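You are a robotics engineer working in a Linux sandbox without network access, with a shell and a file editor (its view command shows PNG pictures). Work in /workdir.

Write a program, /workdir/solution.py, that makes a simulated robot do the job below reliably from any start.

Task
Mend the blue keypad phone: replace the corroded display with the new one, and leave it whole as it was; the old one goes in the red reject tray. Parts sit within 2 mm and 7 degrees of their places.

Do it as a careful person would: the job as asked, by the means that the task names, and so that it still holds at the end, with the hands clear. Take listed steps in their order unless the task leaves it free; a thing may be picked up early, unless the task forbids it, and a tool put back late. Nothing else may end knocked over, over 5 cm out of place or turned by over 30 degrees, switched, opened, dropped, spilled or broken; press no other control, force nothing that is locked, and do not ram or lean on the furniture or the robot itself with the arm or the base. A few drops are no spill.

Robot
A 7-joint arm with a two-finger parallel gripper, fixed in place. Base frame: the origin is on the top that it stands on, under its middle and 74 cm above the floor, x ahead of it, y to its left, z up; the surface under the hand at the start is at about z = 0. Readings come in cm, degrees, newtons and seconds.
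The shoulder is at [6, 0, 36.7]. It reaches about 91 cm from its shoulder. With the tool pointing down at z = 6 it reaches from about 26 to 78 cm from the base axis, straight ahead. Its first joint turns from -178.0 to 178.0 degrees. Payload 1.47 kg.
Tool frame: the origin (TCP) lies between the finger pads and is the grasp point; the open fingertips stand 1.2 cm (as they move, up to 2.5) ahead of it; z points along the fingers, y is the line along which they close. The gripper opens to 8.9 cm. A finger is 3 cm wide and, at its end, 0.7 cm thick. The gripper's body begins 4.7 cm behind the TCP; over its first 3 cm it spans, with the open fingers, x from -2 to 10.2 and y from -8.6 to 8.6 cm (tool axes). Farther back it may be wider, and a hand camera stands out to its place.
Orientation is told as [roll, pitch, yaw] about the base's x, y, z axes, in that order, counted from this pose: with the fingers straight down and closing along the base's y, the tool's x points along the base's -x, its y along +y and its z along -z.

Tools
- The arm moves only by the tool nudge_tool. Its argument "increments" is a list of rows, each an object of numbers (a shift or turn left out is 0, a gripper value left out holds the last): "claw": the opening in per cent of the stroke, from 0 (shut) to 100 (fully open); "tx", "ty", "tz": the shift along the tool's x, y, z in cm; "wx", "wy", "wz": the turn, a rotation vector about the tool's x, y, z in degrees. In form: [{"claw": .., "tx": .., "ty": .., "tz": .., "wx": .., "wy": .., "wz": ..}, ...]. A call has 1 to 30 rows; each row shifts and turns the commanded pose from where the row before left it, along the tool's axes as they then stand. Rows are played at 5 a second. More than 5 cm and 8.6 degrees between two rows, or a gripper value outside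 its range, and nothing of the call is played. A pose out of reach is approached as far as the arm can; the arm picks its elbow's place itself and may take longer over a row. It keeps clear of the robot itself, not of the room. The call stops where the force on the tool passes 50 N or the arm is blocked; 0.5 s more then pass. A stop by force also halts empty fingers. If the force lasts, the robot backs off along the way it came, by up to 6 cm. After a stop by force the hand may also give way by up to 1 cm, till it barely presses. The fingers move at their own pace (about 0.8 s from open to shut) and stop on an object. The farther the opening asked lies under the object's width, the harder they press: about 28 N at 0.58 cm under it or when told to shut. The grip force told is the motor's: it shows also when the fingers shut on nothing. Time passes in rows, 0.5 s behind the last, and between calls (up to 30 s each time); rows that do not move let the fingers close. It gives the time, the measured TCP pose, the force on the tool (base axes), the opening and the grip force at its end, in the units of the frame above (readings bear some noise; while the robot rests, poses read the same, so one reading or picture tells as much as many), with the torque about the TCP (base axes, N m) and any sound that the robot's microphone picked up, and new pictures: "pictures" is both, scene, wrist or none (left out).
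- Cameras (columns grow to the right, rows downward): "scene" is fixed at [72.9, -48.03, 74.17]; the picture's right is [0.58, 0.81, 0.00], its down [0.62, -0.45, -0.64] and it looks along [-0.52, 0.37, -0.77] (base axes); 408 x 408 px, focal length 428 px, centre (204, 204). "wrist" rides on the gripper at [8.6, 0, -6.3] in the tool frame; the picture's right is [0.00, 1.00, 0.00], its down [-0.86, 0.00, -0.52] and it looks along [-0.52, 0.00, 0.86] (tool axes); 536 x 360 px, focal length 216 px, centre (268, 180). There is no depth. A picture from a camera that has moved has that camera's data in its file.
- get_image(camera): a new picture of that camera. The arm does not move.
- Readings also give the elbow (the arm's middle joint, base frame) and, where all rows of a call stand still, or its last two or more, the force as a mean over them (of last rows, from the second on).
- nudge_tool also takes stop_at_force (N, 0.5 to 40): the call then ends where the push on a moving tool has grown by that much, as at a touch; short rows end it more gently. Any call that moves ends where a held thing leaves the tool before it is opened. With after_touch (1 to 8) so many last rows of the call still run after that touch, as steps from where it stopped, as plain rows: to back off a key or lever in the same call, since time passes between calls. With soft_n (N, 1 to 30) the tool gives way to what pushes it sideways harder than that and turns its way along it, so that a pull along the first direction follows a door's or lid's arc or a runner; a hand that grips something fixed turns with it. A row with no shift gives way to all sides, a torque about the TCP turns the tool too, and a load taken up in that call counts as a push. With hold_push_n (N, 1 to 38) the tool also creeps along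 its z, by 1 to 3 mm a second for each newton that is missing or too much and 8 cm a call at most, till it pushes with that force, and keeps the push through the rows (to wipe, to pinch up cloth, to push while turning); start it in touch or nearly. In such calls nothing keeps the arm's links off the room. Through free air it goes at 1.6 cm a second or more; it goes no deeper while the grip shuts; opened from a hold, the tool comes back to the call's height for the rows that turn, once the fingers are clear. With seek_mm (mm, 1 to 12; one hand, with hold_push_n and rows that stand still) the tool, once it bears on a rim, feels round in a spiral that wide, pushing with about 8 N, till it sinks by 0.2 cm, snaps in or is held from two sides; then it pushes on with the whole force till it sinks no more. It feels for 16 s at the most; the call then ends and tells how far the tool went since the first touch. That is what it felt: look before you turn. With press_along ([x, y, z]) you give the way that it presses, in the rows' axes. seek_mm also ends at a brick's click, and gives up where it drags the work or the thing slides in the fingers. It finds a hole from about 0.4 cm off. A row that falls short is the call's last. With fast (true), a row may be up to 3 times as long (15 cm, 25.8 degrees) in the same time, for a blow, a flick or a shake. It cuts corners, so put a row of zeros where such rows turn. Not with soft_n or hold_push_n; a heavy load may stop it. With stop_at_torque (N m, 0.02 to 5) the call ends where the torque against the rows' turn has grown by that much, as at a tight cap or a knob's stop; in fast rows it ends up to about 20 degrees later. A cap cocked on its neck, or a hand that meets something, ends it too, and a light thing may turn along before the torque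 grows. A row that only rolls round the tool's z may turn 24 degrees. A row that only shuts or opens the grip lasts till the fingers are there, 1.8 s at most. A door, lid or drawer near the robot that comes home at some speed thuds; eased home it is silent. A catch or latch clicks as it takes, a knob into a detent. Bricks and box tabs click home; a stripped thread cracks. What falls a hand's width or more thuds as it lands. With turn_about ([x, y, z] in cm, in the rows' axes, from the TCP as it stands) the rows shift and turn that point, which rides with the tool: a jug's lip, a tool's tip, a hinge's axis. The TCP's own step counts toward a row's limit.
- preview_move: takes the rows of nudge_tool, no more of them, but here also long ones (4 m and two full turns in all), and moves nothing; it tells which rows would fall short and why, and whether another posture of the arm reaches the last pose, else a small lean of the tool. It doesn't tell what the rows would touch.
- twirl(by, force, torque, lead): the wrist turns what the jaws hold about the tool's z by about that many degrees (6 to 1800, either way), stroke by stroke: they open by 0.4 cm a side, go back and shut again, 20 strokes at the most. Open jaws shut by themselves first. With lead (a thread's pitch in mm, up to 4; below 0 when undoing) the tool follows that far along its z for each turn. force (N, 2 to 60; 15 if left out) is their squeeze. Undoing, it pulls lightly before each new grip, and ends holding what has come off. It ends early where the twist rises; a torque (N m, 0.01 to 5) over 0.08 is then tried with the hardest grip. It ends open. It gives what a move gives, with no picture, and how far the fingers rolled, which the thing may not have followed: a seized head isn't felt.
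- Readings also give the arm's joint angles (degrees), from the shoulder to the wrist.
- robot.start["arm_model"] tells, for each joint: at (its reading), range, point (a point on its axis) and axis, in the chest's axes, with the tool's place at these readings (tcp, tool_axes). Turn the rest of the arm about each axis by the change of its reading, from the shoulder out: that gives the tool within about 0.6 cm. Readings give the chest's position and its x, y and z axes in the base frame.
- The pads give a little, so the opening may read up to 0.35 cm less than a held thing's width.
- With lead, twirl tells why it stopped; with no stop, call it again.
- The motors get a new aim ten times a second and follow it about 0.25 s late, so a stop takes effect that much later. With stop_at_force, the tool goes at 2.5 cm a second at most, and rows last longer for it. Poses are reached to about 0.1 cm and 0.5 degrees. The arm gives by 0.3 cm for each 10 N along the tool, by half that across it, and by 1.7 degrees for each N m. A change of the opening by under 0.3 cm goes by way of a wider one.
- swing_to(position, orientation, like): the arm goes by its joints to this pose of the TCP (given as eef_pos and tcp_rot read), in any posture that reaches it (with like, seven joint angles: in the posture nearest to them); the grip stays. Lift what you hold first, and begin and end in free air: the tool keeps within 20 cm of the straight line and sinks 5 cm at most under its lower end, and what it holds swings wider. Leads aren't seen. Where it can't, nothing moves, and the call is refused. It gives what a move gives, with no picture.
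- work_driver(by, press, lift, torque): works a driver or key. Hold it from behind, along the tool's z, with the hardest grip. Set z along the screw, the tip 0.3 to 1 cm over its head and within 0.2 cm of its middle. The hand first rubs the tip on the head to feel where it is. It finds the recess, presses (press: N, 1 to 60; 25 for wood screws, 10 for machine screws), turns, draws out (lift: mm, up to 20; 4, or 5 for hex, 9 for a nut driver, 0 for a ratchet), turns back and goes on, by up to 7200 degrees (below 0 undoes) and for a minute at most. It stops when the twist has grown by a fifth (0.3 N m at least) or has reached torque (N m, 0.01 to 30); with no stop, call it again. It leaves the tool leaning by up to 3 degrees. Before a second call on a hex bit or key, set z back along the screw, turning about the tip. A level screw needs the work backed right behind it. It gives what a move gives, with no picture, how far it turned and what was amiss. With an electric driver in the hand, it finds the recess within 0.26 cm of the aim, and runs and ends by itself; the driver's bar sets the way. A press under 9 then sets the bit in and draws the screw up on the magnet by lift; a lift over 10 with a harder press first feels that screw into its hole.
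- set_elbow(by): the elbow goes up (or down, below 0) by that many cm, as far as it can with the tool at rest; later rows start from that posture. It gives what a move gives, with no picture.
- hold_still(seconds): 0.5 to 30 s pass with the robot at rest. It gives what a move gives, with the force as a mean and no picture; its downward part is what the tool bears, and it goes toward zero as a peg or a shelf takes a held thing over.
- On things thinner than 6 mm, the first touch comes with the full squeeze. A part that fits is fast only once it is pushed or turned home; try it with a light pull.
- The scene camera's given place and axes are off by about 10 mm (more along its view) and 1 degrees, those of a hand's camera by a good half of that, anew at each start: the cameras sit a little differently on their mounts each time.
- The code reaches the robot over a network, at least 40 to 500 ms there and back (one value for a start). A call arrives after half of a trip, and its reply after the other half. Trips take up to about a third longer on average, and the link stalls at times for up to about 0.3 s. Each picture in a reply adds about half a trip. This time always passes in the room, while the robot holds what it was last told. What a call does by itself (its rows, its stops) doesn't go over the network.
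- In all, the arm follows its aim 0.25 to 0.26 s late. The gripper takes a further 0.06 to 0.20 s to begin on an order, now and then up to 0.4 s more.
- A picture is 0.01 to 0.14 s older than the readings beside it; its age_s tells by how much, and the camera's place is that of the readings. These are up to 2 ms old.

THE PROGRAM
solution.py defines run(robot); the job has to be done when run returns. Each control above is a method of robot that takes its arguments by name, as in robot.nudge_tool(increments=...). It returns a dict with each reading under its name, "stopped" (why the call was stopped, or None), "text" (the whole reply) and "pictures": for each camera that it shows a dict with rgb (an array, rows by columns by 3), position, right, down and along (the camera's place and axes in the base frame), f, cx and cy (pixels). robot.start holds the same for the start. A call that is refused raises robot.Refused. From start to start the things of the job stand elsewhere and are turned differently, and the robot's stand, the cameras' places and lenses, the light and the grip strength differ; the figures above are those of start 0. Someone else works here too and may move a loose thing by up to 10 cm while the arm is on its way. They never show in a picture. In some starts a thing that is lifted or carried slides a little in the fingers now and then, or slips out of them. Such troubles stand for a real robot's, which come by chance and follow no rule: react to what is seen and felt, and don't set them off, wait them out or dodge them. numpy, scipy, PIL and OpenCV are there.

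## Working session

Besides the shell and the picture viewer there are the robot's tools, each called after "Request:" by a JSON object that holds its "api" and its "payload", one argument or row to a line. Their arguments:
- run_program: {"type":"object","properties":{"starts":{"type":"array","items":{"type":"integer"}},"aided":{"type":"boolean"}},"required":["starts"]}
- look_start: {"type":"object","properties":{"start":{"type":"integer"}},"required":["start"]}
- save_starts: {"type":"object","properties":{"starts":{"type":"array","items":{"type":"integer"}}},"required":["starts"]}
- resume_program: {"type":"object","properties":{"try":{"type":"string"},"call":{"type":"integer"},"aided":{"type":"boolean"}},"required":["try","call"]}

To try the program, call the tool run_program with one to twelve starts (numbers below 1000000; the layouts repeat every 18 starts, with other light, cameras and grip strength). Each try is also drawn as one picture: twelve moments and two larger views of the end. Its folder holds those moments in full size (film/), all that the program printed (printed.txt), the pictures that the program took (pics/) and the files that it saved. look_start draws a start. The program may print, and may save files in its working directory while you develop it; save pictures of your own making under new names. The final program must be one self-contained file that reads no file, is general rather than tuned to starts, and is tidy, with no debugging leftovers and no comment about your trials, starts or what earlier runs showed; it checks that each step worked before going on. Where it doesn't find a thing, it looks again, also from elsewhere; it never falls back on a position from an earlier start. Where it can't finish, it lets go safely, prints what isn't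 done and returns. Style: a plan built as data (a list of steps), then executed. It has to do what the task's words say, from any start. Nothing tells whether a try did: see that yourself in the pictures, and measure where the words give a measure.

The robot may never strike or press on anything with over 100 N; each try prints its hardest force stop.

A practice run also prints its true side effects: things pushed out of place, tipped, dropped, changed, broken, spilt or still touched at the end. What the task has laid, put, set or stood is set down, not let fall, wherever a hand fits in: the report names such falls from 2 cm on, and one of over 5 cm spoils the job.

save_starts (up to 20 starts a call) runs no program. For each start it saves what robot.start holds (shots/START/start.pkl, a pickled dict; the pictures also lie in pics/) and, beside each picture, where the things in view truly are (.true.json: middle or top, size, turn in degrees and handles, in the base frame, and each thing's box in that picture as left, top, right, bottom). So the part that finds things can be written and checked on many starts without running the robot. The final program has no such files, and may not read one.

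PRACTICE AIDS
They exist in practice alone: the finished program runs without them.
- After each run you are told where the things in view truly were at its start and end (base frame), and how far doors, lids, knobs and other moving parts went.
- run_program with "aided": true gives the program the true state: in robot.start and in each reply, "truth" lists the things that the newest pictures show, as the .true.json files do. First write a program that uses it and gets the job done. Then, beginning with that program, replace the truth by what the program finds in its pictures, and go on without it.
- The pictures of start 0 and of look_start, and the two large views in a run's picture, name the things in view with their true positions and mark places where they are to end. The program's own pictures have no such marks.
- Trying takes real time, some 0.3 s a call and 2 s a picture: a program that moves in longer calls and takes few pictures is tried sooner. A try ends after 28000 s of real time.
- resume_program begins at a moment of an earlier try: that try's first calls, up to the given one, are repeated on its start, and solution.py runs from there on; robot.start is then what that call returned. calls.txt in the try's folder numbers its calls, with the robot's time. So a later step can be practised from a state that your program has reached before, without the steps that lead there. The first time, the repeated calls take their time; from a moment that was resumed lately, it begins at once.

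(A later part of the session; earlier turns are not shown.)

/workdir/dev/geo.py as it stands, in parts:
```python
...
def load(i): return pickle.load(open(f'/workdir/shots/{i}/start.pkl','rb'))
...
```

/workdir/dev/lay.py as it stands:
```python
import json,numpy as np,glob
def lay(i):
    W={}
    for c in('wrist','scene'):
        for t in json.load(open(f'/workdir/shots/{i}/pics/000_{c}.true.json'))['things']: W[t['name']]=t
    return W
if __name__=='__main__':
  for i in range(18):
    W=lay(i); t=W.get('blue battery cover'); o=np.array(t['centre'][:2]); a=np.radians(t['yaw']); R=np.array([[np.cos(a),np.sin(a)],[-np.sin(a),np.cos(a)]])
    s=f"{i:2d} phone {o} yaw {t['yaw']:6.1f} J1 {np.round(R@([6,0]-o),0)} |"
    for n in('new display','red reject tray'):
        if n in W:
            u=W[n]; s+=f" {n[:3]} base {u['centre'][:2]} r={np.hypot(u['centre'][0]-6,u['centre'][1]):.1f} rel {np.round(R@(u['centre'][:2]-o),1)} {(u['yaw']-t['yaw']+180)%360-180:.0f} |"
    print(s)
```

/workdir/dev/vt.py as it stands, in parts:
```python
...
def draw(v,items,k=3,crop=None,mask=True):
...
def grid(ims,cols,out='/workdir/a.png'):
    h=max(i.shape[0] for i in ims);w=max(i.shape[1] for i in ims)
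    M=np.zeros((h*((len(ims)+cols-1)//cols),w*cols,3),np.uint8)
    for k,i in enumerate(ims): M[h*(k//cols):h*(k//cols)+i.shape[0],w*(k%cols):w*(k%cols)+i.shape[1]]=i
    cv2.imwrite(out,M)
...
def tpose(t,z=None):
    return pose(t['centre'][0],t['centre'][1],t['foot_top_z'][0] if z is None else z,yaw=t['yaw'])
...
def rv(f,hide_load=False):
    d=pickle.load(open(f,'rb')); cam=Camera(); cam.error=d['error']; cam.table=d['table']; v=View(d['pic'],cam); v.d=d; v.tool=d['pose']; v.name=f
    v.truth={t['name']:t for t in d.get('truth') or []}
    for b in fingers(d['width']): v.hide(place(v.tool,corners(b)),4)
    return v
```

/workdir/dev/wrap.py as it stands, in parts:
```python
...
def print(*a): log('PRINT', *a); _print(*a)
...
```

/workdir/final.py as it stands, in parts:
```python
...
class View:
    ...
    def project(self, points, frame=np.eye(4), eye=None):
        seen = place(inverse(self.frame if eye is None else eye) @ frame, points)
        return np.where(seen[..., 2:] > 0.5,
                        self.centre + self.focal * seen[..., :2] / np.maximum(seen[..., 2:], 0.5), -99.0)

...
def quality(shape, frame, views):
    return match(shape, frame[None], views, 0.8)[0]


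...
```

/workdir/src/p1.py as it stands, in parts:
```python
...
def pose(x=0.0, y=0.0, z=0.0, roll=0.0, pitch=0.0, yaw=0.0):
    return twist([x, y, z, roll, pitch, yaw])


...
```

View /workdir/a.png

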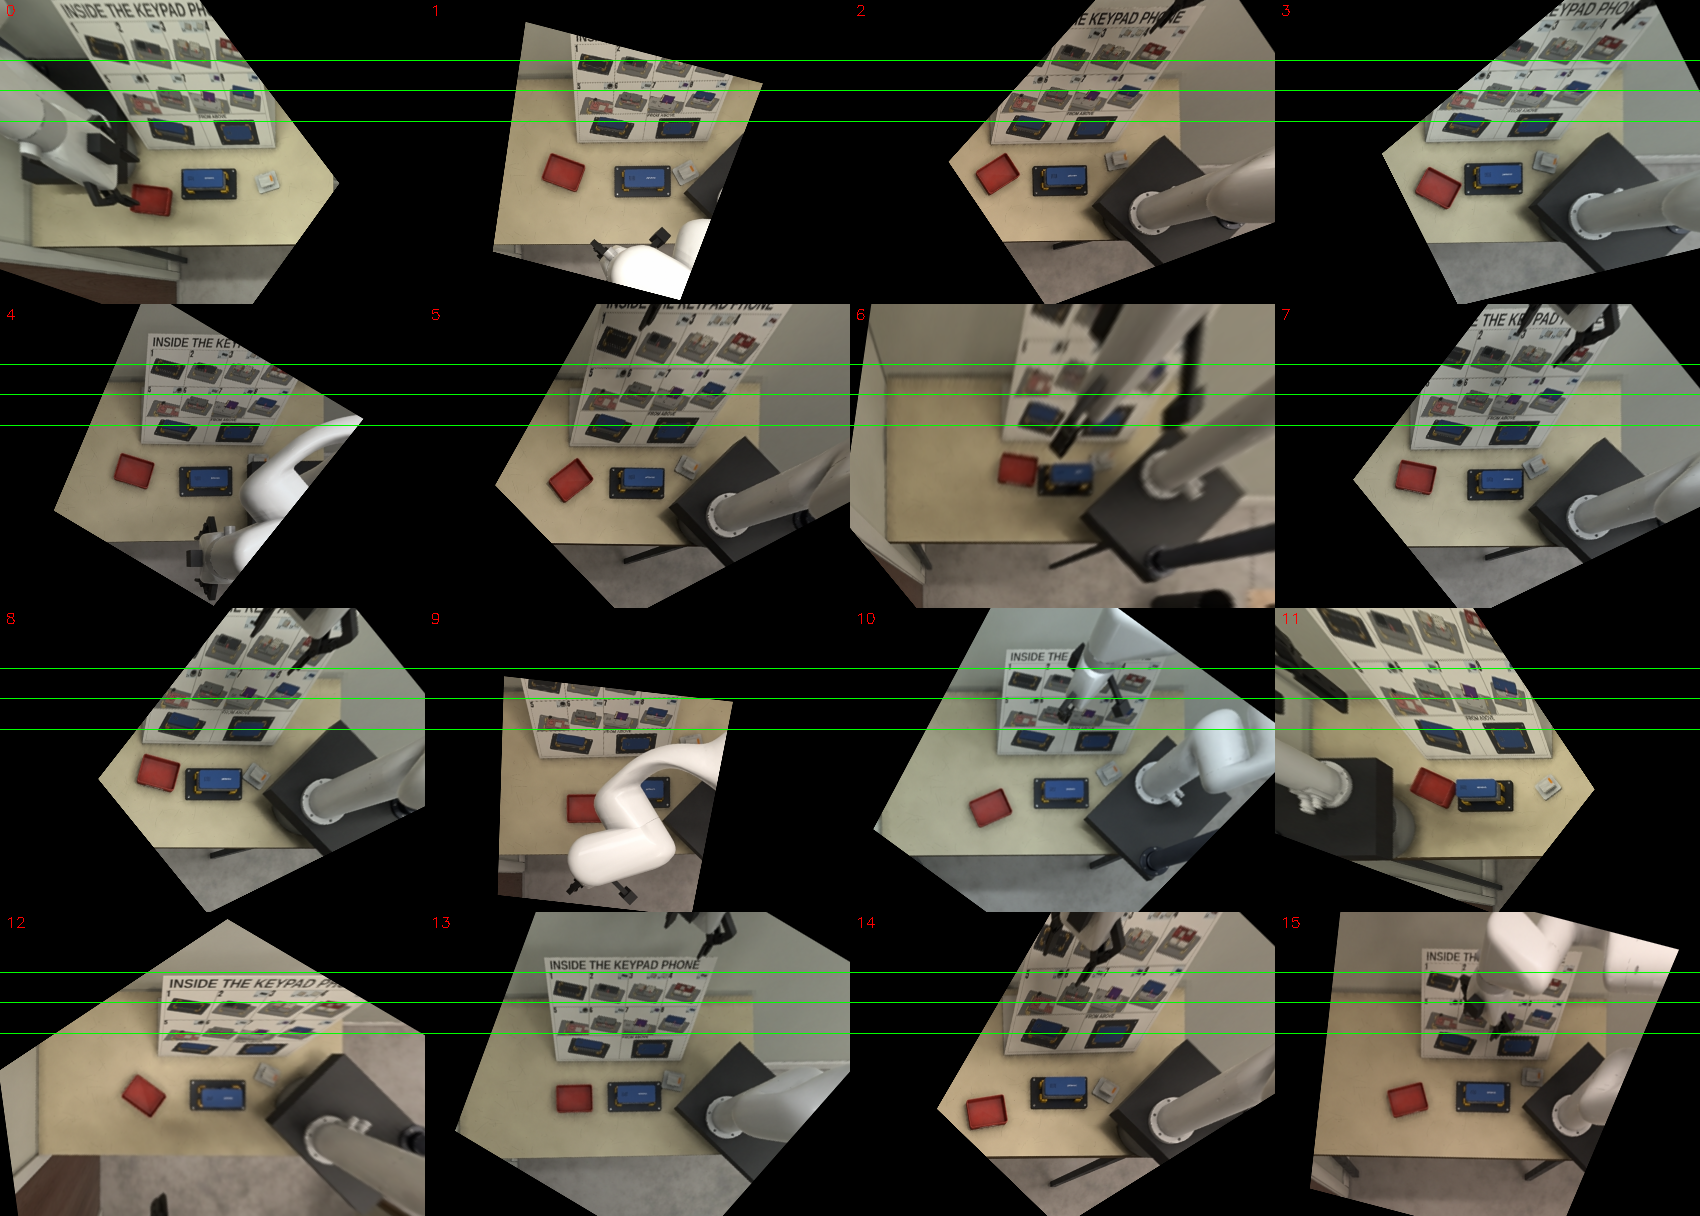

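```bash
cd /workdir; dev/show.sh 035_start1/ 200 >/dev/null 2>&1; cat > dev/show.sh <<'E'
#!/bin/bash
# brief log of one run
grep -v "picture\|  track\|  search\|joints\|look_at\|Done:\|preview" /workdir/runs/$1/log.txt | sed 's/np.float64//g; s/ cpu *[0-9]*\]/]/; s/  */ /g; s/stopped in row [0-9]*: the force on the tool changed.*as the tool got//; s/; the commanded pose is now the measured one//' | cut -c1-${2:-200}
E
dev/show.sh 035_start1 185 | sed -n '/choose corroded/,$p'
```

```text
[ 157 c 73] choose corroded display InTray ((3.8, 0.15, 0, 0, False, 0, 0, False, 0.0), 4.8, 'psi 18', 'InTray')
[ 160 c 76] noted corroded display (-3.00 0.00 2.00 yaw -0.0 tilt 0.0) TRUE (-2.96 0.02 2.00 yaw 0.1 tilt 0)
[ 164 c 78] feel False F 2.5 miss [-0.06 0.02 0.11] None
[ 164 c 79] close_up [-0.05 -0. 0. -0. -0.02 -0.02] vs seen False in tool [ -0.02 0.05 -2.69 0.5 -0.79 179.94] w 4.75
[ 169 c 81] PRINT Trying again: the fingers did not close on the corroded display.
[ 179 c 87] swing [-63. 0. 0. 160. 0. 20. -1.] [-61. -32. -2. 147. -1. 64. 0.] 
[ 182 c 90] noted corroded display (-3.01 0.05 2.00 yaw 0.0 tilt 0.0) TRUE (-2.96 0.02 2.00 yaw 0.1 tilt 0)
[ 190 c 91] choose corroded display InTray ((3.8, 0.15, -0.8, 0, False, 0, 0, False, 0.8), 4.8, 'psi 17', 'InTray')
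[ 194 c 94] noted corroded display (-3.02 0.04 2.00 yaw -0.0 tilt 0.0) TRUE (-2.96 0.02 2.00 yaw 0.1 tilt 0)
[ 198 c 96] feel False F 2.5 miss [-0.1 0.02 -0.11] None
[ 207 c100] carried to (-25.37 2.86 0.40 yaw -20.8 tilt 0.0) at (-25.43 2.88 3.25 yaw -20.6 tilt 0.2)
[ 207 c101] noted reject tray (-25.88 2.91 0.00 yaw 159.3 tilt 0.0) TRUE (-25.31 2.81 0.00 yaw -20.9 tilt 0)
[ 209 c102] carried to (-25.88 2.91 0.40 yaw -20.7 tilt 0.0) at (-25.87 2.89 3.06 yaw -20.6 tilt 0.3)
[ 209 c103] noted reject tray (-25.29 2.79 0.00 yaw 158.7 tilt 0.0) TRUE (-25.31 2.81 0.00 yaw -20.9 tilt 0)
[ 212 c104] carried to (-25.29 2.79 0.40 yaw -21.3 tilt 0.0) at (-25.30 2.79 3.10 yaw -21.1 tilt 0.1)
[ 212 c105] noted reject tray (-25.55 2.84 0.00 yaw 159.0 tilt 0.0) TRUE (-25.31 2.81 0.00 yaw -20.9 tilt 0)
[ 216 c106] feel True F 2.5 miss [ 0.02 -0.02 0.15] (-25.29 2.77 0.55 yaw -21.6 tilt 0.3)
[ 219 c109] noted corroded display (-25.22 2.72 0.40 yaw -21.6 tilt 0.0) TRUE (-25.17 2.67 0.40 yaw -21.9 tilt 0)
[ 222 c110] choose new display InPhone ((4.4, -0.45, 0, 0, True, 10, 0, False, 2.6666666666666665), 5.4, 'psi -18', 'OnTable')
[ 227 c113] noted new display (13.84 2.61 1.27 yaw 27.8 tilt 0.0) TRUE (13.86 2.73 1.30 yaw 28.1 tilt 0)
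[ 232 c115] feel False F 2.5 miss [ 0.07 -0.04 -0.04] None
[ 241 c119] carried to (-13.50 1.50 0.00 yaw 0.0 tilt 0.0) at (-13.51 1.57 3.48 yaw -0.1 tilt 0.1)
[ 244 c120] feel True F 2.5 miss [0.04 0.02 0.5 ] (-13.46 1.52 0.50 yaw -0.1 tilt 0.1)
[ 247 c123] noted new display (-13.54 1.72 0.00 yaw -0.0 tilt 0.0) TRUE (-13.43 1.70 0.00 yaw 0.1 tilt 0)
[ 251 c124] choose new display InPhone ((3.8, 0.15, 0, 0, False, 0, 0, False, 0.0), 4.8, 'psi 15', 'InPhone')
[ 256 c127] noted new display (-13.53 1.72 0.00 yaw -0.0 tilt 0.0) TRUE (-13.43 1.70 0.00 yaw 0.1 tilt 0)
[ 261 c129] feel False F 2.5 miss [ 0.02 -0.02 -0.11] None
[ 269 c133] carried to (-3.00 0.00 2.00 yaw 0.0 tilt 0.0) at (-2.95 0.02 3.25 yaw -0.0 tilt 0.3)
[ 269 c134] close_up [-0.07 0. 0. -0. -0.01 0.43] vs seen [0.03 0.02 1.25 0.3 0.01 0.49] in tool [ 0.09 -0. -2.47 -0.02 0.01 -179.57] w 3.82
[ 279 c141] lined [-0.03 0.01 -0.02 -0.2 0.11 -0.01]
[ 281 c142] sink True F 2.5 z 4.50
[ 281 c142] miss [0.02 0.04 0.03] [ 0.02 -0.01 0.03 -0.2 0.11 -0.01]
[ 282 c144] close_up [ 0.01 0.02 0. 0. -0.04 0.18] vs seen [ 0.01 0.02 0. 0. -0.04 0.18] in tool [ 0.1 -0.09 -2.56 -0.25 -0.31 -179.38] w 4.79
[ 282 c144] miss [0.03 0. 0. ] [ 0.01 0.02 0. 0. -0.04 0.18]
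[ 285 c146] noted new display (-3.01 -0.00 2.00 yaw -0.0 tilt 0.0) TRUE (-2.96 0.02 2.00 yaw 0.1 tilt 0)
[ 287 c147] choose circuit board InPhone ((4.5, -0.35, 0, 0.0, False, 0, 0, False, 0.0), 5.5, 'psi -7', 'InPhone')
[ 290 c150] noted circuit board (1.86 -11.90 2.00 yaw -0.7 tilt 0.0) TRUE (2.08 -11.93 2.00 yaw -0.9 tilt 0)
[ 295 c152] feel False F 2.5 miss [-0.01 -0.02 -0.06] None
[ 302 c156] carried to (0.00 0.00 2.50 yaw 0.0 tilt 0.0) at (0.03 0.01 3.51 yaw -0.0 tilt 0.2)
[ 302 c157] close_up [ 0. 0. 0. 0. -0.01 -0.04] vs seen [ 0.05 0. 1.01 0.19 -0.09 -0.08] in tool [ -0.02 -0. -1.96 0.02 0. 179.96] w 4.48
[ 307 c160] lined [ 0. -0.01 -0.03 -0.31 0.01 -0.08]
[ 309 c161] sink True F 2.5 z 4.46
[ 309 c161] miss [ 0.03 0.01 -0. ] [-0.01 0.02 -0. -0.31 0.01 -0.08]
[ 310 c163] close_up [ 0.01 0.02 0. 0. -0. -0.12] vs seen [ 0.01 0.02 0. 0. -0. -0.12] in tool [ -0.04 -0.01 -1.95 0.05 0.49 179.92] w 5.44
[ 310 c163] miss [0.04 0. 0. ] [ 0.01 0.02 0. 0. -0. -0.12]
[ 313 c165] noted circuit board (0.00 0.04 2.50 yaw -0.1 tilt 0.0) TRUE (0.15 0.02 2.50 yaw 0.1 tilt 0)
[ 316 c166] choose inner housing InPhone ((5.4, 0.4, 0, 0.0, False, 0, 0, False, 0.0), 6.4, 'psi -6', 'InPhone')
[ 319 c169] noted inner housing (0.05 -11.95 0.00 yaw -0.1 tilt 0.0) TRUE (0.10 -11.93 0.00 yaw 0.1 tilt 0)
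[ 323 c171] feel False F 2.5 miss [-0.01 -0.04 -0.1 ] None
[ 331 c175] carried to (0.00 0.00 1.90 yaw 0.0 tilt 0.0) at (0.01 0.05 3.71 yaw -0.1 tilt 0.1)
[ 331 c176] close_up [ 0.01 0.03 0.01 -0.01 -0.03 -0.01] vs seen [ 0.04 0.07 1.81 0.1 0.07 -0.06] in tool [ -0.02 -0.03 -2.52 0.05 -0.01 179.99] w 5.39
[ 339 c181] lined [-0. -0.02 -0.06 -0. -0.33 0.34]
[ 342 c182] EVENT  ['heard: snap']
[ 342 c182] sink True F 2.5 z 4.38
[ 342 c182] miss [ 0.07 -0.03 -0.05] [-0. 0.03 -0.05 -0.2 -0.03 0.34]
[ 343 c184] close_up [-0. -0.02 0.01 -0.01 -0.01 0.34] vs seen [-0. -0.02 0.01 -0.01 -0.01 0.34] in tool [ -0.04 0. -2.57 0.02 0.14 179.99] w 6.44
[ 343 c184] miss [0.06 0.01 0.01] [-0. -0.02 0.01 -0.01 -0.01 0.34]
[ 346 c186] noted inner housing (-0.00 -0.01 1.90 yaw 0.4 tilt 0.0) TRUE (0.08 -0.05 1.90 yaw 0.1 tilt 0)
[ 346 c186] choose battery cover InPhone ((5.6, 0.1, 0, 0.0, False, 0, 0, False, 0.0), 6.6, 'psi -2', 'InPhone')
[ 351 c189] noted battery cover (-16.47 -10.32 0.00 yaw -0.3 tilt 0.0) TRUE (-16.38 -10.33 0.00 yaw 0.1 tilt 0)
[ 355 c191] feel False F 2.5 miss [ 0.01 0.06 -0.06] None
[ 364 c195] carried to (0.00 0.00 3.30 yaw 0.0 tilt 0.0) at (0.00 0.13 4.23 yaw 0.1 tilt 0.2)
[ 364 c196] close_up [ 0. -0.03 -0. -0.01 0.03 0.05] vs seen [ 0.04 0.11 0.92 -0.01 0.26 0.24] in tool [ 0. 0.03 -2.23 0.05 0.01 -179.95] w 5.57
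[ 376 c204] lined [ 0.01 -0.03 0.01 -0.01 0.26 0.24]
[ 379 c205] EVENT  ['heard: snap']
[ 379 c205] sink True F 2.5 z 5.57
[ 379 c205] miss [0.06 0.05 0.03] [ 0.04 -0.01 0.03 0.19 -0.03 0.24]
[ 381 c206] EVENT None ['heard: pop']
[ 381 c207] close_up [0.04 0.02 0. 0. 0. 0.18] vs seen [0.04 0.02 0. 0. 0. 0.18] in tool [ 0.01 -0.03 -2.25 0.05 0.47 180. ] w 6.58
[ 381 c207] miss [0.06 0. 0. ] [0.04 0.02 0. 0. 0. 0.18]
[ 383 c209] noted battery cover (-0.02 0.03 3.30 yaw -0.0 tilt 0.0) TRUE (0.01 0.02 3.40 yaw 0.1 tilt 0)
[ 387 c211] END
```

```bash
cd /workdir; python - <<'E'
import pickle,glob
for f in sorted(glob.glob('runs/035_start1/*.pkl')):
    n=int(f[-7:-4])
    if n<12 and n>8 or n>=184:
        d=pickle.load(open(f,'rb'))
        print(n,[(t['name'][:9],t['centre'],t['foot_top_z'],t['tilt'],t['yaw']) for t in d['truth'] if t['name'][:4] in('blue','grey','phon')])
E
grep -n "" runs/035_start1/calls.txt | tail -12; grep -h "heard" runs/0[2-3]*/log.txt | sed 's/.*\(\[.heard.*\)/\1/' | sort | uniq -c
```

```text
10 [('phone fas', [17.7, -24.7, 2.2], [1.6, 2.8], 0, 135.0), ('grey inne', [17.7, -24.7, 2.7], [1.9, 3.6], 0, 135.0), ('blue batt', [17.7, -24.7, 3.7], [3.3, 4.1], 0, 135.0)]
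184 [('phone fas', [17.7, -24.7, 2.2], [1.6, 2.8], 0, 135.0), ('grey inne', [17.7, -24.7, 2.7], [1.9, 3.6], 0, 135.0), ('blue batt', [36.6, -29.1, 0.4], [0.0, 0.8], 0, 135.0)]
186 [('phone fas', [17.7, -24.7, 2.2], [1.6, 2.8], 0, 135.0), ('grey inne', [17.7, -24.7, 2.7], [1.9, 3.6], 0, 135.0), ('blue batt', [36.6, -29.1, 0.4], [0.0, 0.8], 0, 135.0)]
189 [('phone fas', [17.7, -24.7, 2.2], [1.6, 2.8], 0, 135.0), ('grey inne', [17.7, -24.7, 2.7], [1.9, 3.6], 0, 135.0), ('blue batt', [36.6, -29.1, 0.4], [0.0, 0.8], 0, 135.0)]
196 [('phone fas', [17.7, -24.7, 2.2], [1.6, 2.8], 0, 135.0), ('grey inne', [17.7, -24.7, 2.7], [1.9, 3.6], 0, 135.0), ('blue batt', [17.6, -24.8, 4.6], [4.2, 5.0], 1, 135.0)]
207 [('phone fas', [17.7, -24.7, 2.2], [1.6, 2.8], 0, 135.0), ('grey inne', [17.7, -24.8, 2.8], [2.0, 3.7], 0, 135.0), ('blue batt', [17.7, -24.8, 3.8], [3.4, 4.2], 0, 135.0)]
209 [('grey inne', [17.7, -24.8, 2.8], [2.0, 3.7], 0, 135.0), ('blue batt', [17.7, -24.8, 3.8], [3.4, 4.2], 0, 135.0)]
244:244 372.0 s nudge_tool
245:245 373.4 s nudge_tool
246:246 374.9 s nudge_tool
247:247 376.4 s nudge_tool
248:248 379.4 s nudge_tool
249:249 380.8 s nudge_tool
250:250 381.0 s get_image
251:251 383.4 s nudge_tool
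252:252 383.6 s get_image
253:253 385.6 s nudge_tool
254:254 385.8 s preview_move
255:255 387.1 s nudge_tool
     35 ['heard: pop']
     24 ['heard: snap']
```

```bash
cd /workdir; dev/show.sh 035_start8 175 | sed -n '/choose corroded/,/choose circuit/p' | grep -v "lined\|swing" | cut -c7- | sed 's/in tool/T/' | head -120
```

```text
c 76] choose corroded display InTray ((3.8, 0.15, 0, 0, False, 0, 0, False, 0.0), 4.8, 'psi 18', 'InTray')
c 79] noted corroded display (-2.99 -0.01 2.00 yaw 0.1 tilt 0.0) TRUE (-3.05 -0.00 2.00 yaw 0.2 tilt 0)
c 81] feel False F 2.5 miss [ 0.06 -0.04 -0.09] None
c 82] close_up [-0.02 -0.01 0. 0. -0.02 -0.1 ] vs seen False T [ 0.1 -0.04 -2.49 -0.44 0.47 179.68] w 4.83
c 86] carried to (-17.94 3.05 0.40 yaw 15.1 tilt 0.0) at (-17.95 3.09 3.06 yaw 14.8 tilt 0.1)
c 87] noted reject tray (-18.16 3.04 0.00 yaw -14.9 tilt 0.0) TRUE (-17.98 2.98 0.00 yaw -14.8 tilt 0)
c 88] feel True F 2.5 miss [-0.02 -0.02 0.13] (-17.95 3.03 0.53 yaw 15.3 tilt 0.1)
c 91] noted corroded display (-17.89 3.05 0.40 yaw 14.8 tilt 0.0) TRUE (-17.98 2.98 0.40 yaw 15.2 tilt 0)
c 91] choose new display InPhone ((3.8, -0.45, 0, 0, False, 15, 0, False, 2.0), 4.8, 'psi 9', 'OnTable')
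c 94] noted new display (13.73 2.60 1.27 yaw -35.9 tilt 0.0) TRUE (13.63 2.60 1.30 yaw -35.8 tilt 0)
c 96] feel False F 2.5 miss [ 0.02 0.05 -0.03] None
c100] carried to (34.50 19.50 0.00 yaw 0.0 tilt 0.0) at (34.52 19.52 3.60 yaw -0.0 tilt 0.4)
c101] feel True F 2.5 miss [-0.03 -0.01 0.51] (34.48 19.50 0.51 yaw 0.1 tilt 0.2)
c103] PRINT Trying again: the hand did not get where it was sent.
c113] noted new display (34.39 19.52 0.00 yaw 0.3 tilt 0.0) TRUE (34.36 19.51 0.00 yaw 0.2 tilt 0)
c114] choose new display InPhone ((3.8, 0.15, 0.8, 0, False, 0, 0, False, 0.8), 4.8, 'psi 108', 'InPhone')
c117] noted new display (34.60 19.58 0.00 yaw -0.2 tilt 0.0) TRUE (34.36 19.51 0.00 yaw 0.2 tilt 0)
c119] feel False F 2.5 miss [-0.02 -0.08 -0.03] None
c125] carried to (-3.00 0.00 2.00 yaw 0.0 tilt 0.0) at (-2.94 0.00 3.34 yaw 0.1 tilt 0.1)
c126] close_up [-0.31 0.02 0. 0.02 -2.92 0.14] vs seen [-0.24 0.04 1.34 -0.07 -2.99 0.27] T [ 1.09 -0.02 -2.55 -4.58 -0.04 -179.8 ] w 3.81
c126] PRINT Trying again: the new display has slid too far in the fingers.
c127] carried to (-27.00 -4.50 0.00 yaw 0.0 tilt 0.0) at (-27.03 -4.57 3.13 yaw 0.2 tilt 0.1)
c128] feel True F 2.5 miss [-0.08 0.05 0.21] (-27.08 -4.46 0.21 yaw 0.2 tilt 0.2)
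c131] noted new display (-26.97 -4.48 0.00 yaw -0.6 tilt 0.0) TRUE (-27.00 -4.55 0.00 yaw -0.8 tilt 0)
c133] choose new display InPhone ((3.8, 0.15, 0, 0, False, 0, 0, False, 0.0), 4.8, 'psi 4', 'InPhone')
c136] noted new display (-26.70 -4.47 0.00 yaw -0.8 tilt 0.0) TRUE (-27.00 -4.55 0.00 yaw -0.8 tilt 0)
c138] feel False F 2.5 miss [ 0. -0.03 -0.16] None
c142] carried to (-3.00 0.00 2.00 yaw 0.0 tilt 0.0) at (-3.05 -0.02 3.25 yaw -0.1 tilt 0.3)
c143] close_up [-0.3 -0. -0. -0. 0. 0.28] vs seen [-0.34 0.01 1.25 0.2 0.22 0.21] T [ 0.3 0. -2.42 0.01 0. -179.72] w 3.81
c146] sink True F 2.5 z 4.62
c146] miss [0.05 0.21 0.2 ] [-0.04 -0.01 0.2 0.2 0.22 0.21]
c148] close_up [-0. 0.05 -0. -0. 0.01 0.03] vs seen [-0.02 0.03 0.86 0.2 0.23 0.24] T [ 0.31 -0.05 -2.42 0.02 0.01 -179.69] w 3.81
c152] sink True F 2.5 z 4.60
c152] miss [0.07 0.19 0.18] [ 0.02 0.06 0.18 -0.21 -0.17 -0.26]
c154] close_up [-0.02 0. -0. -0. 0.01 0.1 ] vs seen [ 0.01 0.03 0.9 -0.21 -0.15 -0.17] T [ 0.33 -0.05 -2.42 0.04 0.01 -179.59] w 3.81
c158] sink True F 2.5 z 4.62
c158] miss [0.03 0.21 0.2 ] [ 0.01 -0.02 0.2 -0.21 -0.15 -0.17]
c160] close_up [ 0.03 -0.01 0. -0. 0. 0.04] vs seen [ 0.05 -0.07 0.9 -0.21 -0.15 -0.12] T [ 0.29 -0.04 -2.42 0.04 0.01 -179.54] w 3.81
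c165] sink True F 2.5 z 4.62
c165] miss [0.08 0.21 0.2 ] [-0.01 0.06 0.2 0.19 0.25 0.38]
c167] close_up [-0.06 0. -0. 0. 0.03 -0.13] vs seen [0.02 0.08 0.85 0.19 0.18 0.25] T [ 0.36 -0.04 -2.42 0.09 0.01 -179.68] w 3.81
c174] sink True F 2.5 z 4.60
c174] miss [0.07 0.18 0.18] [-0.06 -0.04 0.18 -0.01 -0.02 -0.05]
c176] close_up [ 0.06 -0. -0. -0. 0.03 -0.01] vs seen [-0.05 -0.01 0.89 -0.01 0.1 -0.06] T [ 0.29 -0.04 -2.42 0.13 0.01 -179.68] w 3.81
c183] sink True F 2.5 z 4.63
c183] miss [0.09 0.21 0.2 ] [ 0.05 -0.07 0.2 -0.11 0. -0.06]
c185] close_up [-0.02 0. -0. -0. 0.01 0.11] vs seen [ 0.06 -0.08 0.9 -0.01 0.01 -0.05] T [ 0.31 -0.04 -2.42 0.14 0.01 -179.58] w 3.81
c193] sink True F 2.5 z 4.64
c193] miss [0.18 0.21 0.21] [-0.13 0.12 0.21 -0.01 0.01 0.05]
c195] close_up [-0.02 0.02 0. -0. -0.02 0.36] vs seen [-0.08 0.12 0.91 -0.11 -0.01 0.41] T [ 0.33 -0.06 -2.42 0.11 0.02 -179.21] w 3.81
c198] sink True F 2.5 z 4.60
c198] miss [0.1 0.19 0.18] [-0.06 -0.05 0.17 0.28 -0.31 0.31]
c200] close_up [ 0.05 -0.02 0. 0. -0. -0.3 ] vs seen [-0.02 -0.09 0.87 0.29 -0.42 0.01] T [ 0.28 -0.04 -2.42 0.1 0.01 -179.52] w 3.81
c203] sink True F 2.5 z 4.66
c203] miss [0.12 0.24 0.24] [ 0.12 0.04 0.24 -0.01 0.09 0. ]
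c205] close_up [-0.04 -0. -0. -0. 0.01 -0.03] vs seen [ 0.09 0.05 0.94 -0.11 -0. -0.02] T [ 0.32 -0.04 -2.42 0.12 0.01 -179.55] w 3.81
c214] sink True F 2.5 z 4.61
c214] miss [0.15 0.19 0.19] [-0.15 -0.01 0.19 -0.11 -0. -0.02]
c216] close_up [-0.02 0.01 0. -0. 0. 0.1 ] vs seen [-0.14 0.01 0.92 -0.11 0. 0.07] T [ 0.35 -0.05 -2.42 0.12 0.02 -179.45] w 3.81
c225] sink True F 2.5 z 4.69
c225] miss [0.18 0.27 0.27] [ 0.06 -0.15 0.27 -0.01 0.1 -0.43]
c227] close_up [ 0.03 0.01 -0. 0. 0.02 -0.12] vs seen [ 0.11 -0.14 0.92 -0.01 0.12 -0.54] T [ 0.31 -0.05 -2.42 0.15 0.02 -179.57] w 3.81
c231] sink True F 2.5 z 4.65
c231] miss [0.13 0.23 0.23] [-0. 0.13 0.23 -0.01 0.12 -0.04]
c232] PRINT Trying again: the new display does not go into its seat.
c233] carried to (-27.00 -4.50 0.00 yaw 0.0 tilt 0.0) at (-26.91 -4.62 3.11 yaw -0.1 tilt 0.1)
c234] feel True F 2.5 miss [-0.09 0.02 0.1 ] (-27.10 -4.48 0.10 yaw -0.1 tilt 0.1)
c237] noted new display (-27.00 -4.57 0.00 yaw -0.5 tilt 0.0) TRUE (-27.00 -4.55 0.00 yaw -0.8 tilt 0)
c237] choose new display InPhone ((3.8, 0.15, 0, 0, False, 0, 0, False, 0.0), 4.8, 'psi 4', 'InPhone')
c240] noted new display (-26.71 -4.59 0.00 yaw -1.0 tilt 0.0) TRUE (-27.00 -4.55 0.00 yaw -0.8 tilt 0)
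c242] feel False F 2.5 miss [-0.05 0.07 -0.08] None
c246] carried to (-3.00 0.00 2.00 yaw 0.0 tilt 0.0) at (-2.92 0.11 3.14 yaw 0.0 tilt 0.1)
c247] close_up [-0.25 -0. -0. -0. 0.01 0.17] vs seen [-0.16 0.14 1.14 -0.1 0.13 0.2 ] T [ 0.2 0. -2.5 0.01 0. -179.83] w 3.8
c256] sink True F 2.5 z 4.62
c256] miss [0.06 0.13 0.12] [-0.05 0.02 0.12 -0.1 0.23 0.2 ]
c258] close_up [ 0.05 0. 0. -0. -0.01 0.07] vs seen [ 0.03 -0.02 0.82 -0.1 0.12 0.27] T [ 0.15 -0. -2.5 -0.01 0. -179.75] w 3.8
c262] sink True F 2.5 z 4.63
c262] miss [0.02 0.15 0.13] [-0.01 0.01 0.13 0.2 -0.28 -0.23]
c264] close_up [-0.02 0.01 0. 0. -0. -0.01] vs seen [ 0.04 0.02 0.75 0.2 -0.29 -0.24] T [ 0.16 -0.01 -2.5 -0.01 0. -179.76] w 3.8
c267] sink True F 2.5 z 4.62
c267] miss [0.11 0.13 0.12] [-0.09 -0.04 0.12 -0.1 0.11 0.26]
c269] close_up [-0.04 0.01 0. -0. -0. 0.11] vs seen [-0.09 -0.08 0.82 -0.1 0.11 0.37] T [ 0.2 -0.02 -2.5 -0.02 0. -179.66] w 3.8
c275] sink True F 2.5 z 4.59
c275] miss [0.1 0.1 0.09] [ 0.03 0.09 0.09 -0.1 0.21 -0.03]
c277] close_up [ 0.05 -0. 0. 0. -0.03 -0.19] vs seen [ 0.13 0.05 0.8 -0.1 0.08 -0.22] T [ 0.15 -0.02 -2.5 -0.06 -0. -179.85] w 3.8
c280] sink True F 2.5 z 4.68
c280] miss [0.09 0.19 0.18] [-0.08 0.01 0.18 -0.1 0.08 -0.22]
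c282] close_up [-0.02 0.01 0. -0. -0.01 0.2 ] vs seen [-0.12 0.01 0.88 -0.1 0.07 -0.02] T [ 0.17 -0.02 -2.49 -0.08 0. -179.64] w 3.8
c286] sink True F 2.5 z 4.60
c286] miss [0.13 0.12 0.1 ] [ 0.09 -0.07 0.1 0.2 -0.23 0.38]
c288] close_up [ 0.04 -0. 0. 0. -0.03 -0.16] vs seen [ 0.17 -0.06 0.76 0.2 -0.36 0.32] T [ 0.13 -0.02 -2.49 -0.12 -0. -179.81] w 3.8
c296] sink True F 2.5 z 4.61
c296] miss [0.09 0.13 0.12] [ 0.03 0.07 0.12 -0.1 0.14 -0.28]
c298] close_up [-0.04 -0. 0. -0. -0. 0.09] vs seen [-0.05 0.14 0.81 -0.1 0.14 -0.1 ] T [ 0.17 -0.02 -2.49 -0.13 -0. -179.72] w 3.8
c302] sink True F 2.5 z 4.63
c302] miss [0.09 0.14 0.14] [-0.06 -0.06 0.14 -0.1 0.04 -0.1 ]
c304] close_up [-0.01 -0. 0. -0. -0. 0.15] vs seen [-0.06 -0.1 0.86 -0.1 0.04 0.05] T [ 0.18 -0.02 -2.49 -0.13 0. -179.57] w 3.8
c307] sink True F 2.5 z 4.61
c307] miss [0.09 0.12 0.12] [ 0.07 0.05 0.12 -0.1 0.04 0.05]
c309] close_up [ 0.04 -0. 0. 0. -0.03 -0.03] vs seen [ 0.13 0.02 0.79 -0.1 0.01 0.02] T [ 0.15 -0.02 -2.49 -0.18 -0. -179.6 ] w 3.8
c313] sink True F 2.5 z 4.68
c313] miss [0.11 0.21 0.19] [-0.1 0.04 0.19 0.2 -0.29 0.02]
c315] close_up [-0.03 -0. 0. -0. 0.01 0.05] vs seen [-0.15 0.02 0.88 0.2 -0.29 -0.03] T [ 0.18 -0.02 -2.49 -0.17 0. -179.55] w 3.8
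c320] sink True F 2.5 z 4.67
c320] miss [0.14 0.19 0.18] [ 0.03 -0.13 0.18 -0.1 0.11 0.07]
c322] close_up [-0.33 -0. 0.31 0.15 2.81 -0.13] vs seen [-0.27 -0.15 1.25 0.05 2.93 -0.17] T [ 0.5 -0.02 -2.18 4.25 -0.22 -179.64] w 3.8
c322] PRINT Trying again: the new display has slid too far in the fingers.
c323] carried to (-27.00 -4.50 0.00 yaw 0.0 tilt 0.0) at (-27.06 -4.49 3.32 yaw -0.1 tilt 0.3)
c324] feel True F 2.5 miss [-0.03 0. 0.43] (-27.03 -4.51 0.43 yaw 0.0 tilt 0.4)
c327] noted new display (-26.68 -4.62 0.00 yaw -0.6 tilt 0.0) TRUE (-26.65 -4.62 0.00 yaw -0.8 tilt 0)
c327] choose new display InPhone ((3.8, 0.15, 0, 0, False, 0, 0, False, 0.0), 4.8, 'psi 4', 'InPhone')
c330] noted new display (-26.37 -4.61 0.00 yaw -0.9 tilt 0.0) TRUE (-26.65 -4.62 0.00 yaw -0.8 tilt 0)
c332] feel False F 2.5 miss [-0.12 0. -0.03] None
c336] carried to (-3.00 0.00 2.00 yaw 0.0 tilt 0.0) at (-2.99 0.13 3.43 yaw 0.1 tilt 0.1)
c337] close_up [-0.32 -0.01 0. 0.01 -0.01 -0.6 ] vs seen [-0.31 0.14 1.43 0.11 0.01 -0.48] T [ 0.2 0.01 -2.55 0.01 0.01 179.4 ] w 3.83
c341] sink True F 2.5 z 4.62
c341] miss [0.05 0.08 0.07] [-0.05 0.03 0.07 0.1 0.11 0.02]
c343] close_up [ 0. 0.02 0. 0. -0.04 0.12] vs seen [ 0. 0.02 0. 0. -0.04 0.12] T [ 0.17 0. -2.6 0.1 -0.16 179.49] w 4.8
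c343] miss [0.02 0.01 0. ] [ 0. 0.02 0. 0. -0.04 0.12]
c345] noted new display (-2.99 -0.00 2.00 yaw 0.1 tilt 0.0) TRUE (-3.05 -0.00 2.00 yaw 0.2 tilt 0)
```

```bash
cd /workdir/dev; grep "c10[0-4] \|c237\|c240\|c126\|c322" ../runs/035_start8/log.txt | grep "track\|EVENT\|joints\|prev" | cut -c1-220; cat > t14.py <<'E'
from vt import *
R='/workdir/runs/035_start8/'
ims=[];ims2=[]
for n in (237,240,126,322):
    v=rv(R+'%03d.pkl'%n); t=v.truth['new display']; T=tpose(t)
    if v.d['load']: T=v.tool@v.d['load'][1]
    c=v.project(np.zeros((1,3)),T)[0].astype(int)
    crop=(max(c[0]-55,0),max(c[1]-55,0),c[0]+55,c[1]+55)
    ims+= [draw(v,[],4,crop,False),]
    ims2+= [draw(v,[(NEW_DISPLAY,T)],4,crop),]
    print(n,t['tilt'],t['foot_top_z'],[round(quality(NEW_DISPLAY,T@pose(x),[v]),2) for x in np.arange(-.4,.5,.1)])
grid(ims+ims2,4)
E
python t14.py
```

```text
[  260 c100 cpu 104]       joints [-102.   19.  -45.  161.  -39.    3.  -61.]
[  347 c126 cpu 139]     track new display 1 q 0.91 (-3.30 0.01 3.34 yaw 0.1 tilt 0.2) from (-2.94 0.00 3.34 yaw 0.1 tilt 0.1) TRUE (-3.19 -0.00 3.00 yaw 0.2 tilt 4)
[  347 c126 cpu 139]     track new display 1 q 0.96 (-3.24 0.02 3.34 yaw 0.3 tilt 3.0) from (-3.30 0.01 3.34 yaw 0.1 tilt 0.2) TRUE (-3.19 -0.00 3.00 yaw 0.2 tilt 4)
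[  506 c237 cpu 150]     track new display 1 q 0.88 (-26.99 -4.57 -0.02 yaw -0.5 tilt 1.3) from (-27.10 -4.48 0.10 yaw -0.1 tilt 0.1) TRUE (-27.00 -4.55 0.00 yaw -0.8 tilt 0)
[  510 c240 cpu 152]     track new display 1 q 0.94 (-26.75 -4.59 -0.12 yaw -0.9 tilt 4.1) from (-27.00 -4.57 0.00 yaw -0.5 tilt 0.0) TRUE (-27.00 -4.55 0.00 yaw -0.8 tilt 0)
[  618 c322 cpu 159]     track new display 1 q 0.88 (-3.00 -0.18 2.94 yaw -0.0 tilt 0.1) from (-2.95 -0.18 2.94 yaw -0.0 tilt 0.1) TRUE (-2.97 -0.22 2.90 yaw -0.8 tilt 0)
[  618 c322 cpu 159]     track new display 1 q 0.88 (-3.28 -0.18 3.25 yaw -0.2 tilt 2.9) from (-3.00 -0.18 2.94 yaw -0.0 tilt 0.1) TRUE (-2.97 -0.22 2.90 yaw -0.8 tilt 0)
237 0 [0.0, 0.5] [np.float64(0.48), np.float64(0.6), np.float64(0.74), np.float64(0.82), np.float64(0.87), np.float64(0.88), np.float64(0.82), np.float64(0.7), np.float64(0.56)]
240 0 [0.0, 0.5] [np.float64(0.48), np.float64(0.56), np.float64(0.72), np.float64(0.83), np.float64(0.88), np.float64(0.88), np.float64(0.83), np.float64(0.71), np.float64(0.57)]
126 4 [3.0, 3.9] [np.float64(0.87), np.float64(0.94), np.float64(0.81), np.float64(0.72), np.float64(0.53), np.float64(0.34), np.float64(0.29), np.float64(0.21), np.float64(0.15)]
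322 0 [2.9, 3.4] [np.float64(0.51), np.float64(0.6), np.float64(0.72), np.float64(0.85), np.float64(0.86), np.float64(0.65), np.float64(0.44), np.float64(0.38), np.float64(0.27)]
```

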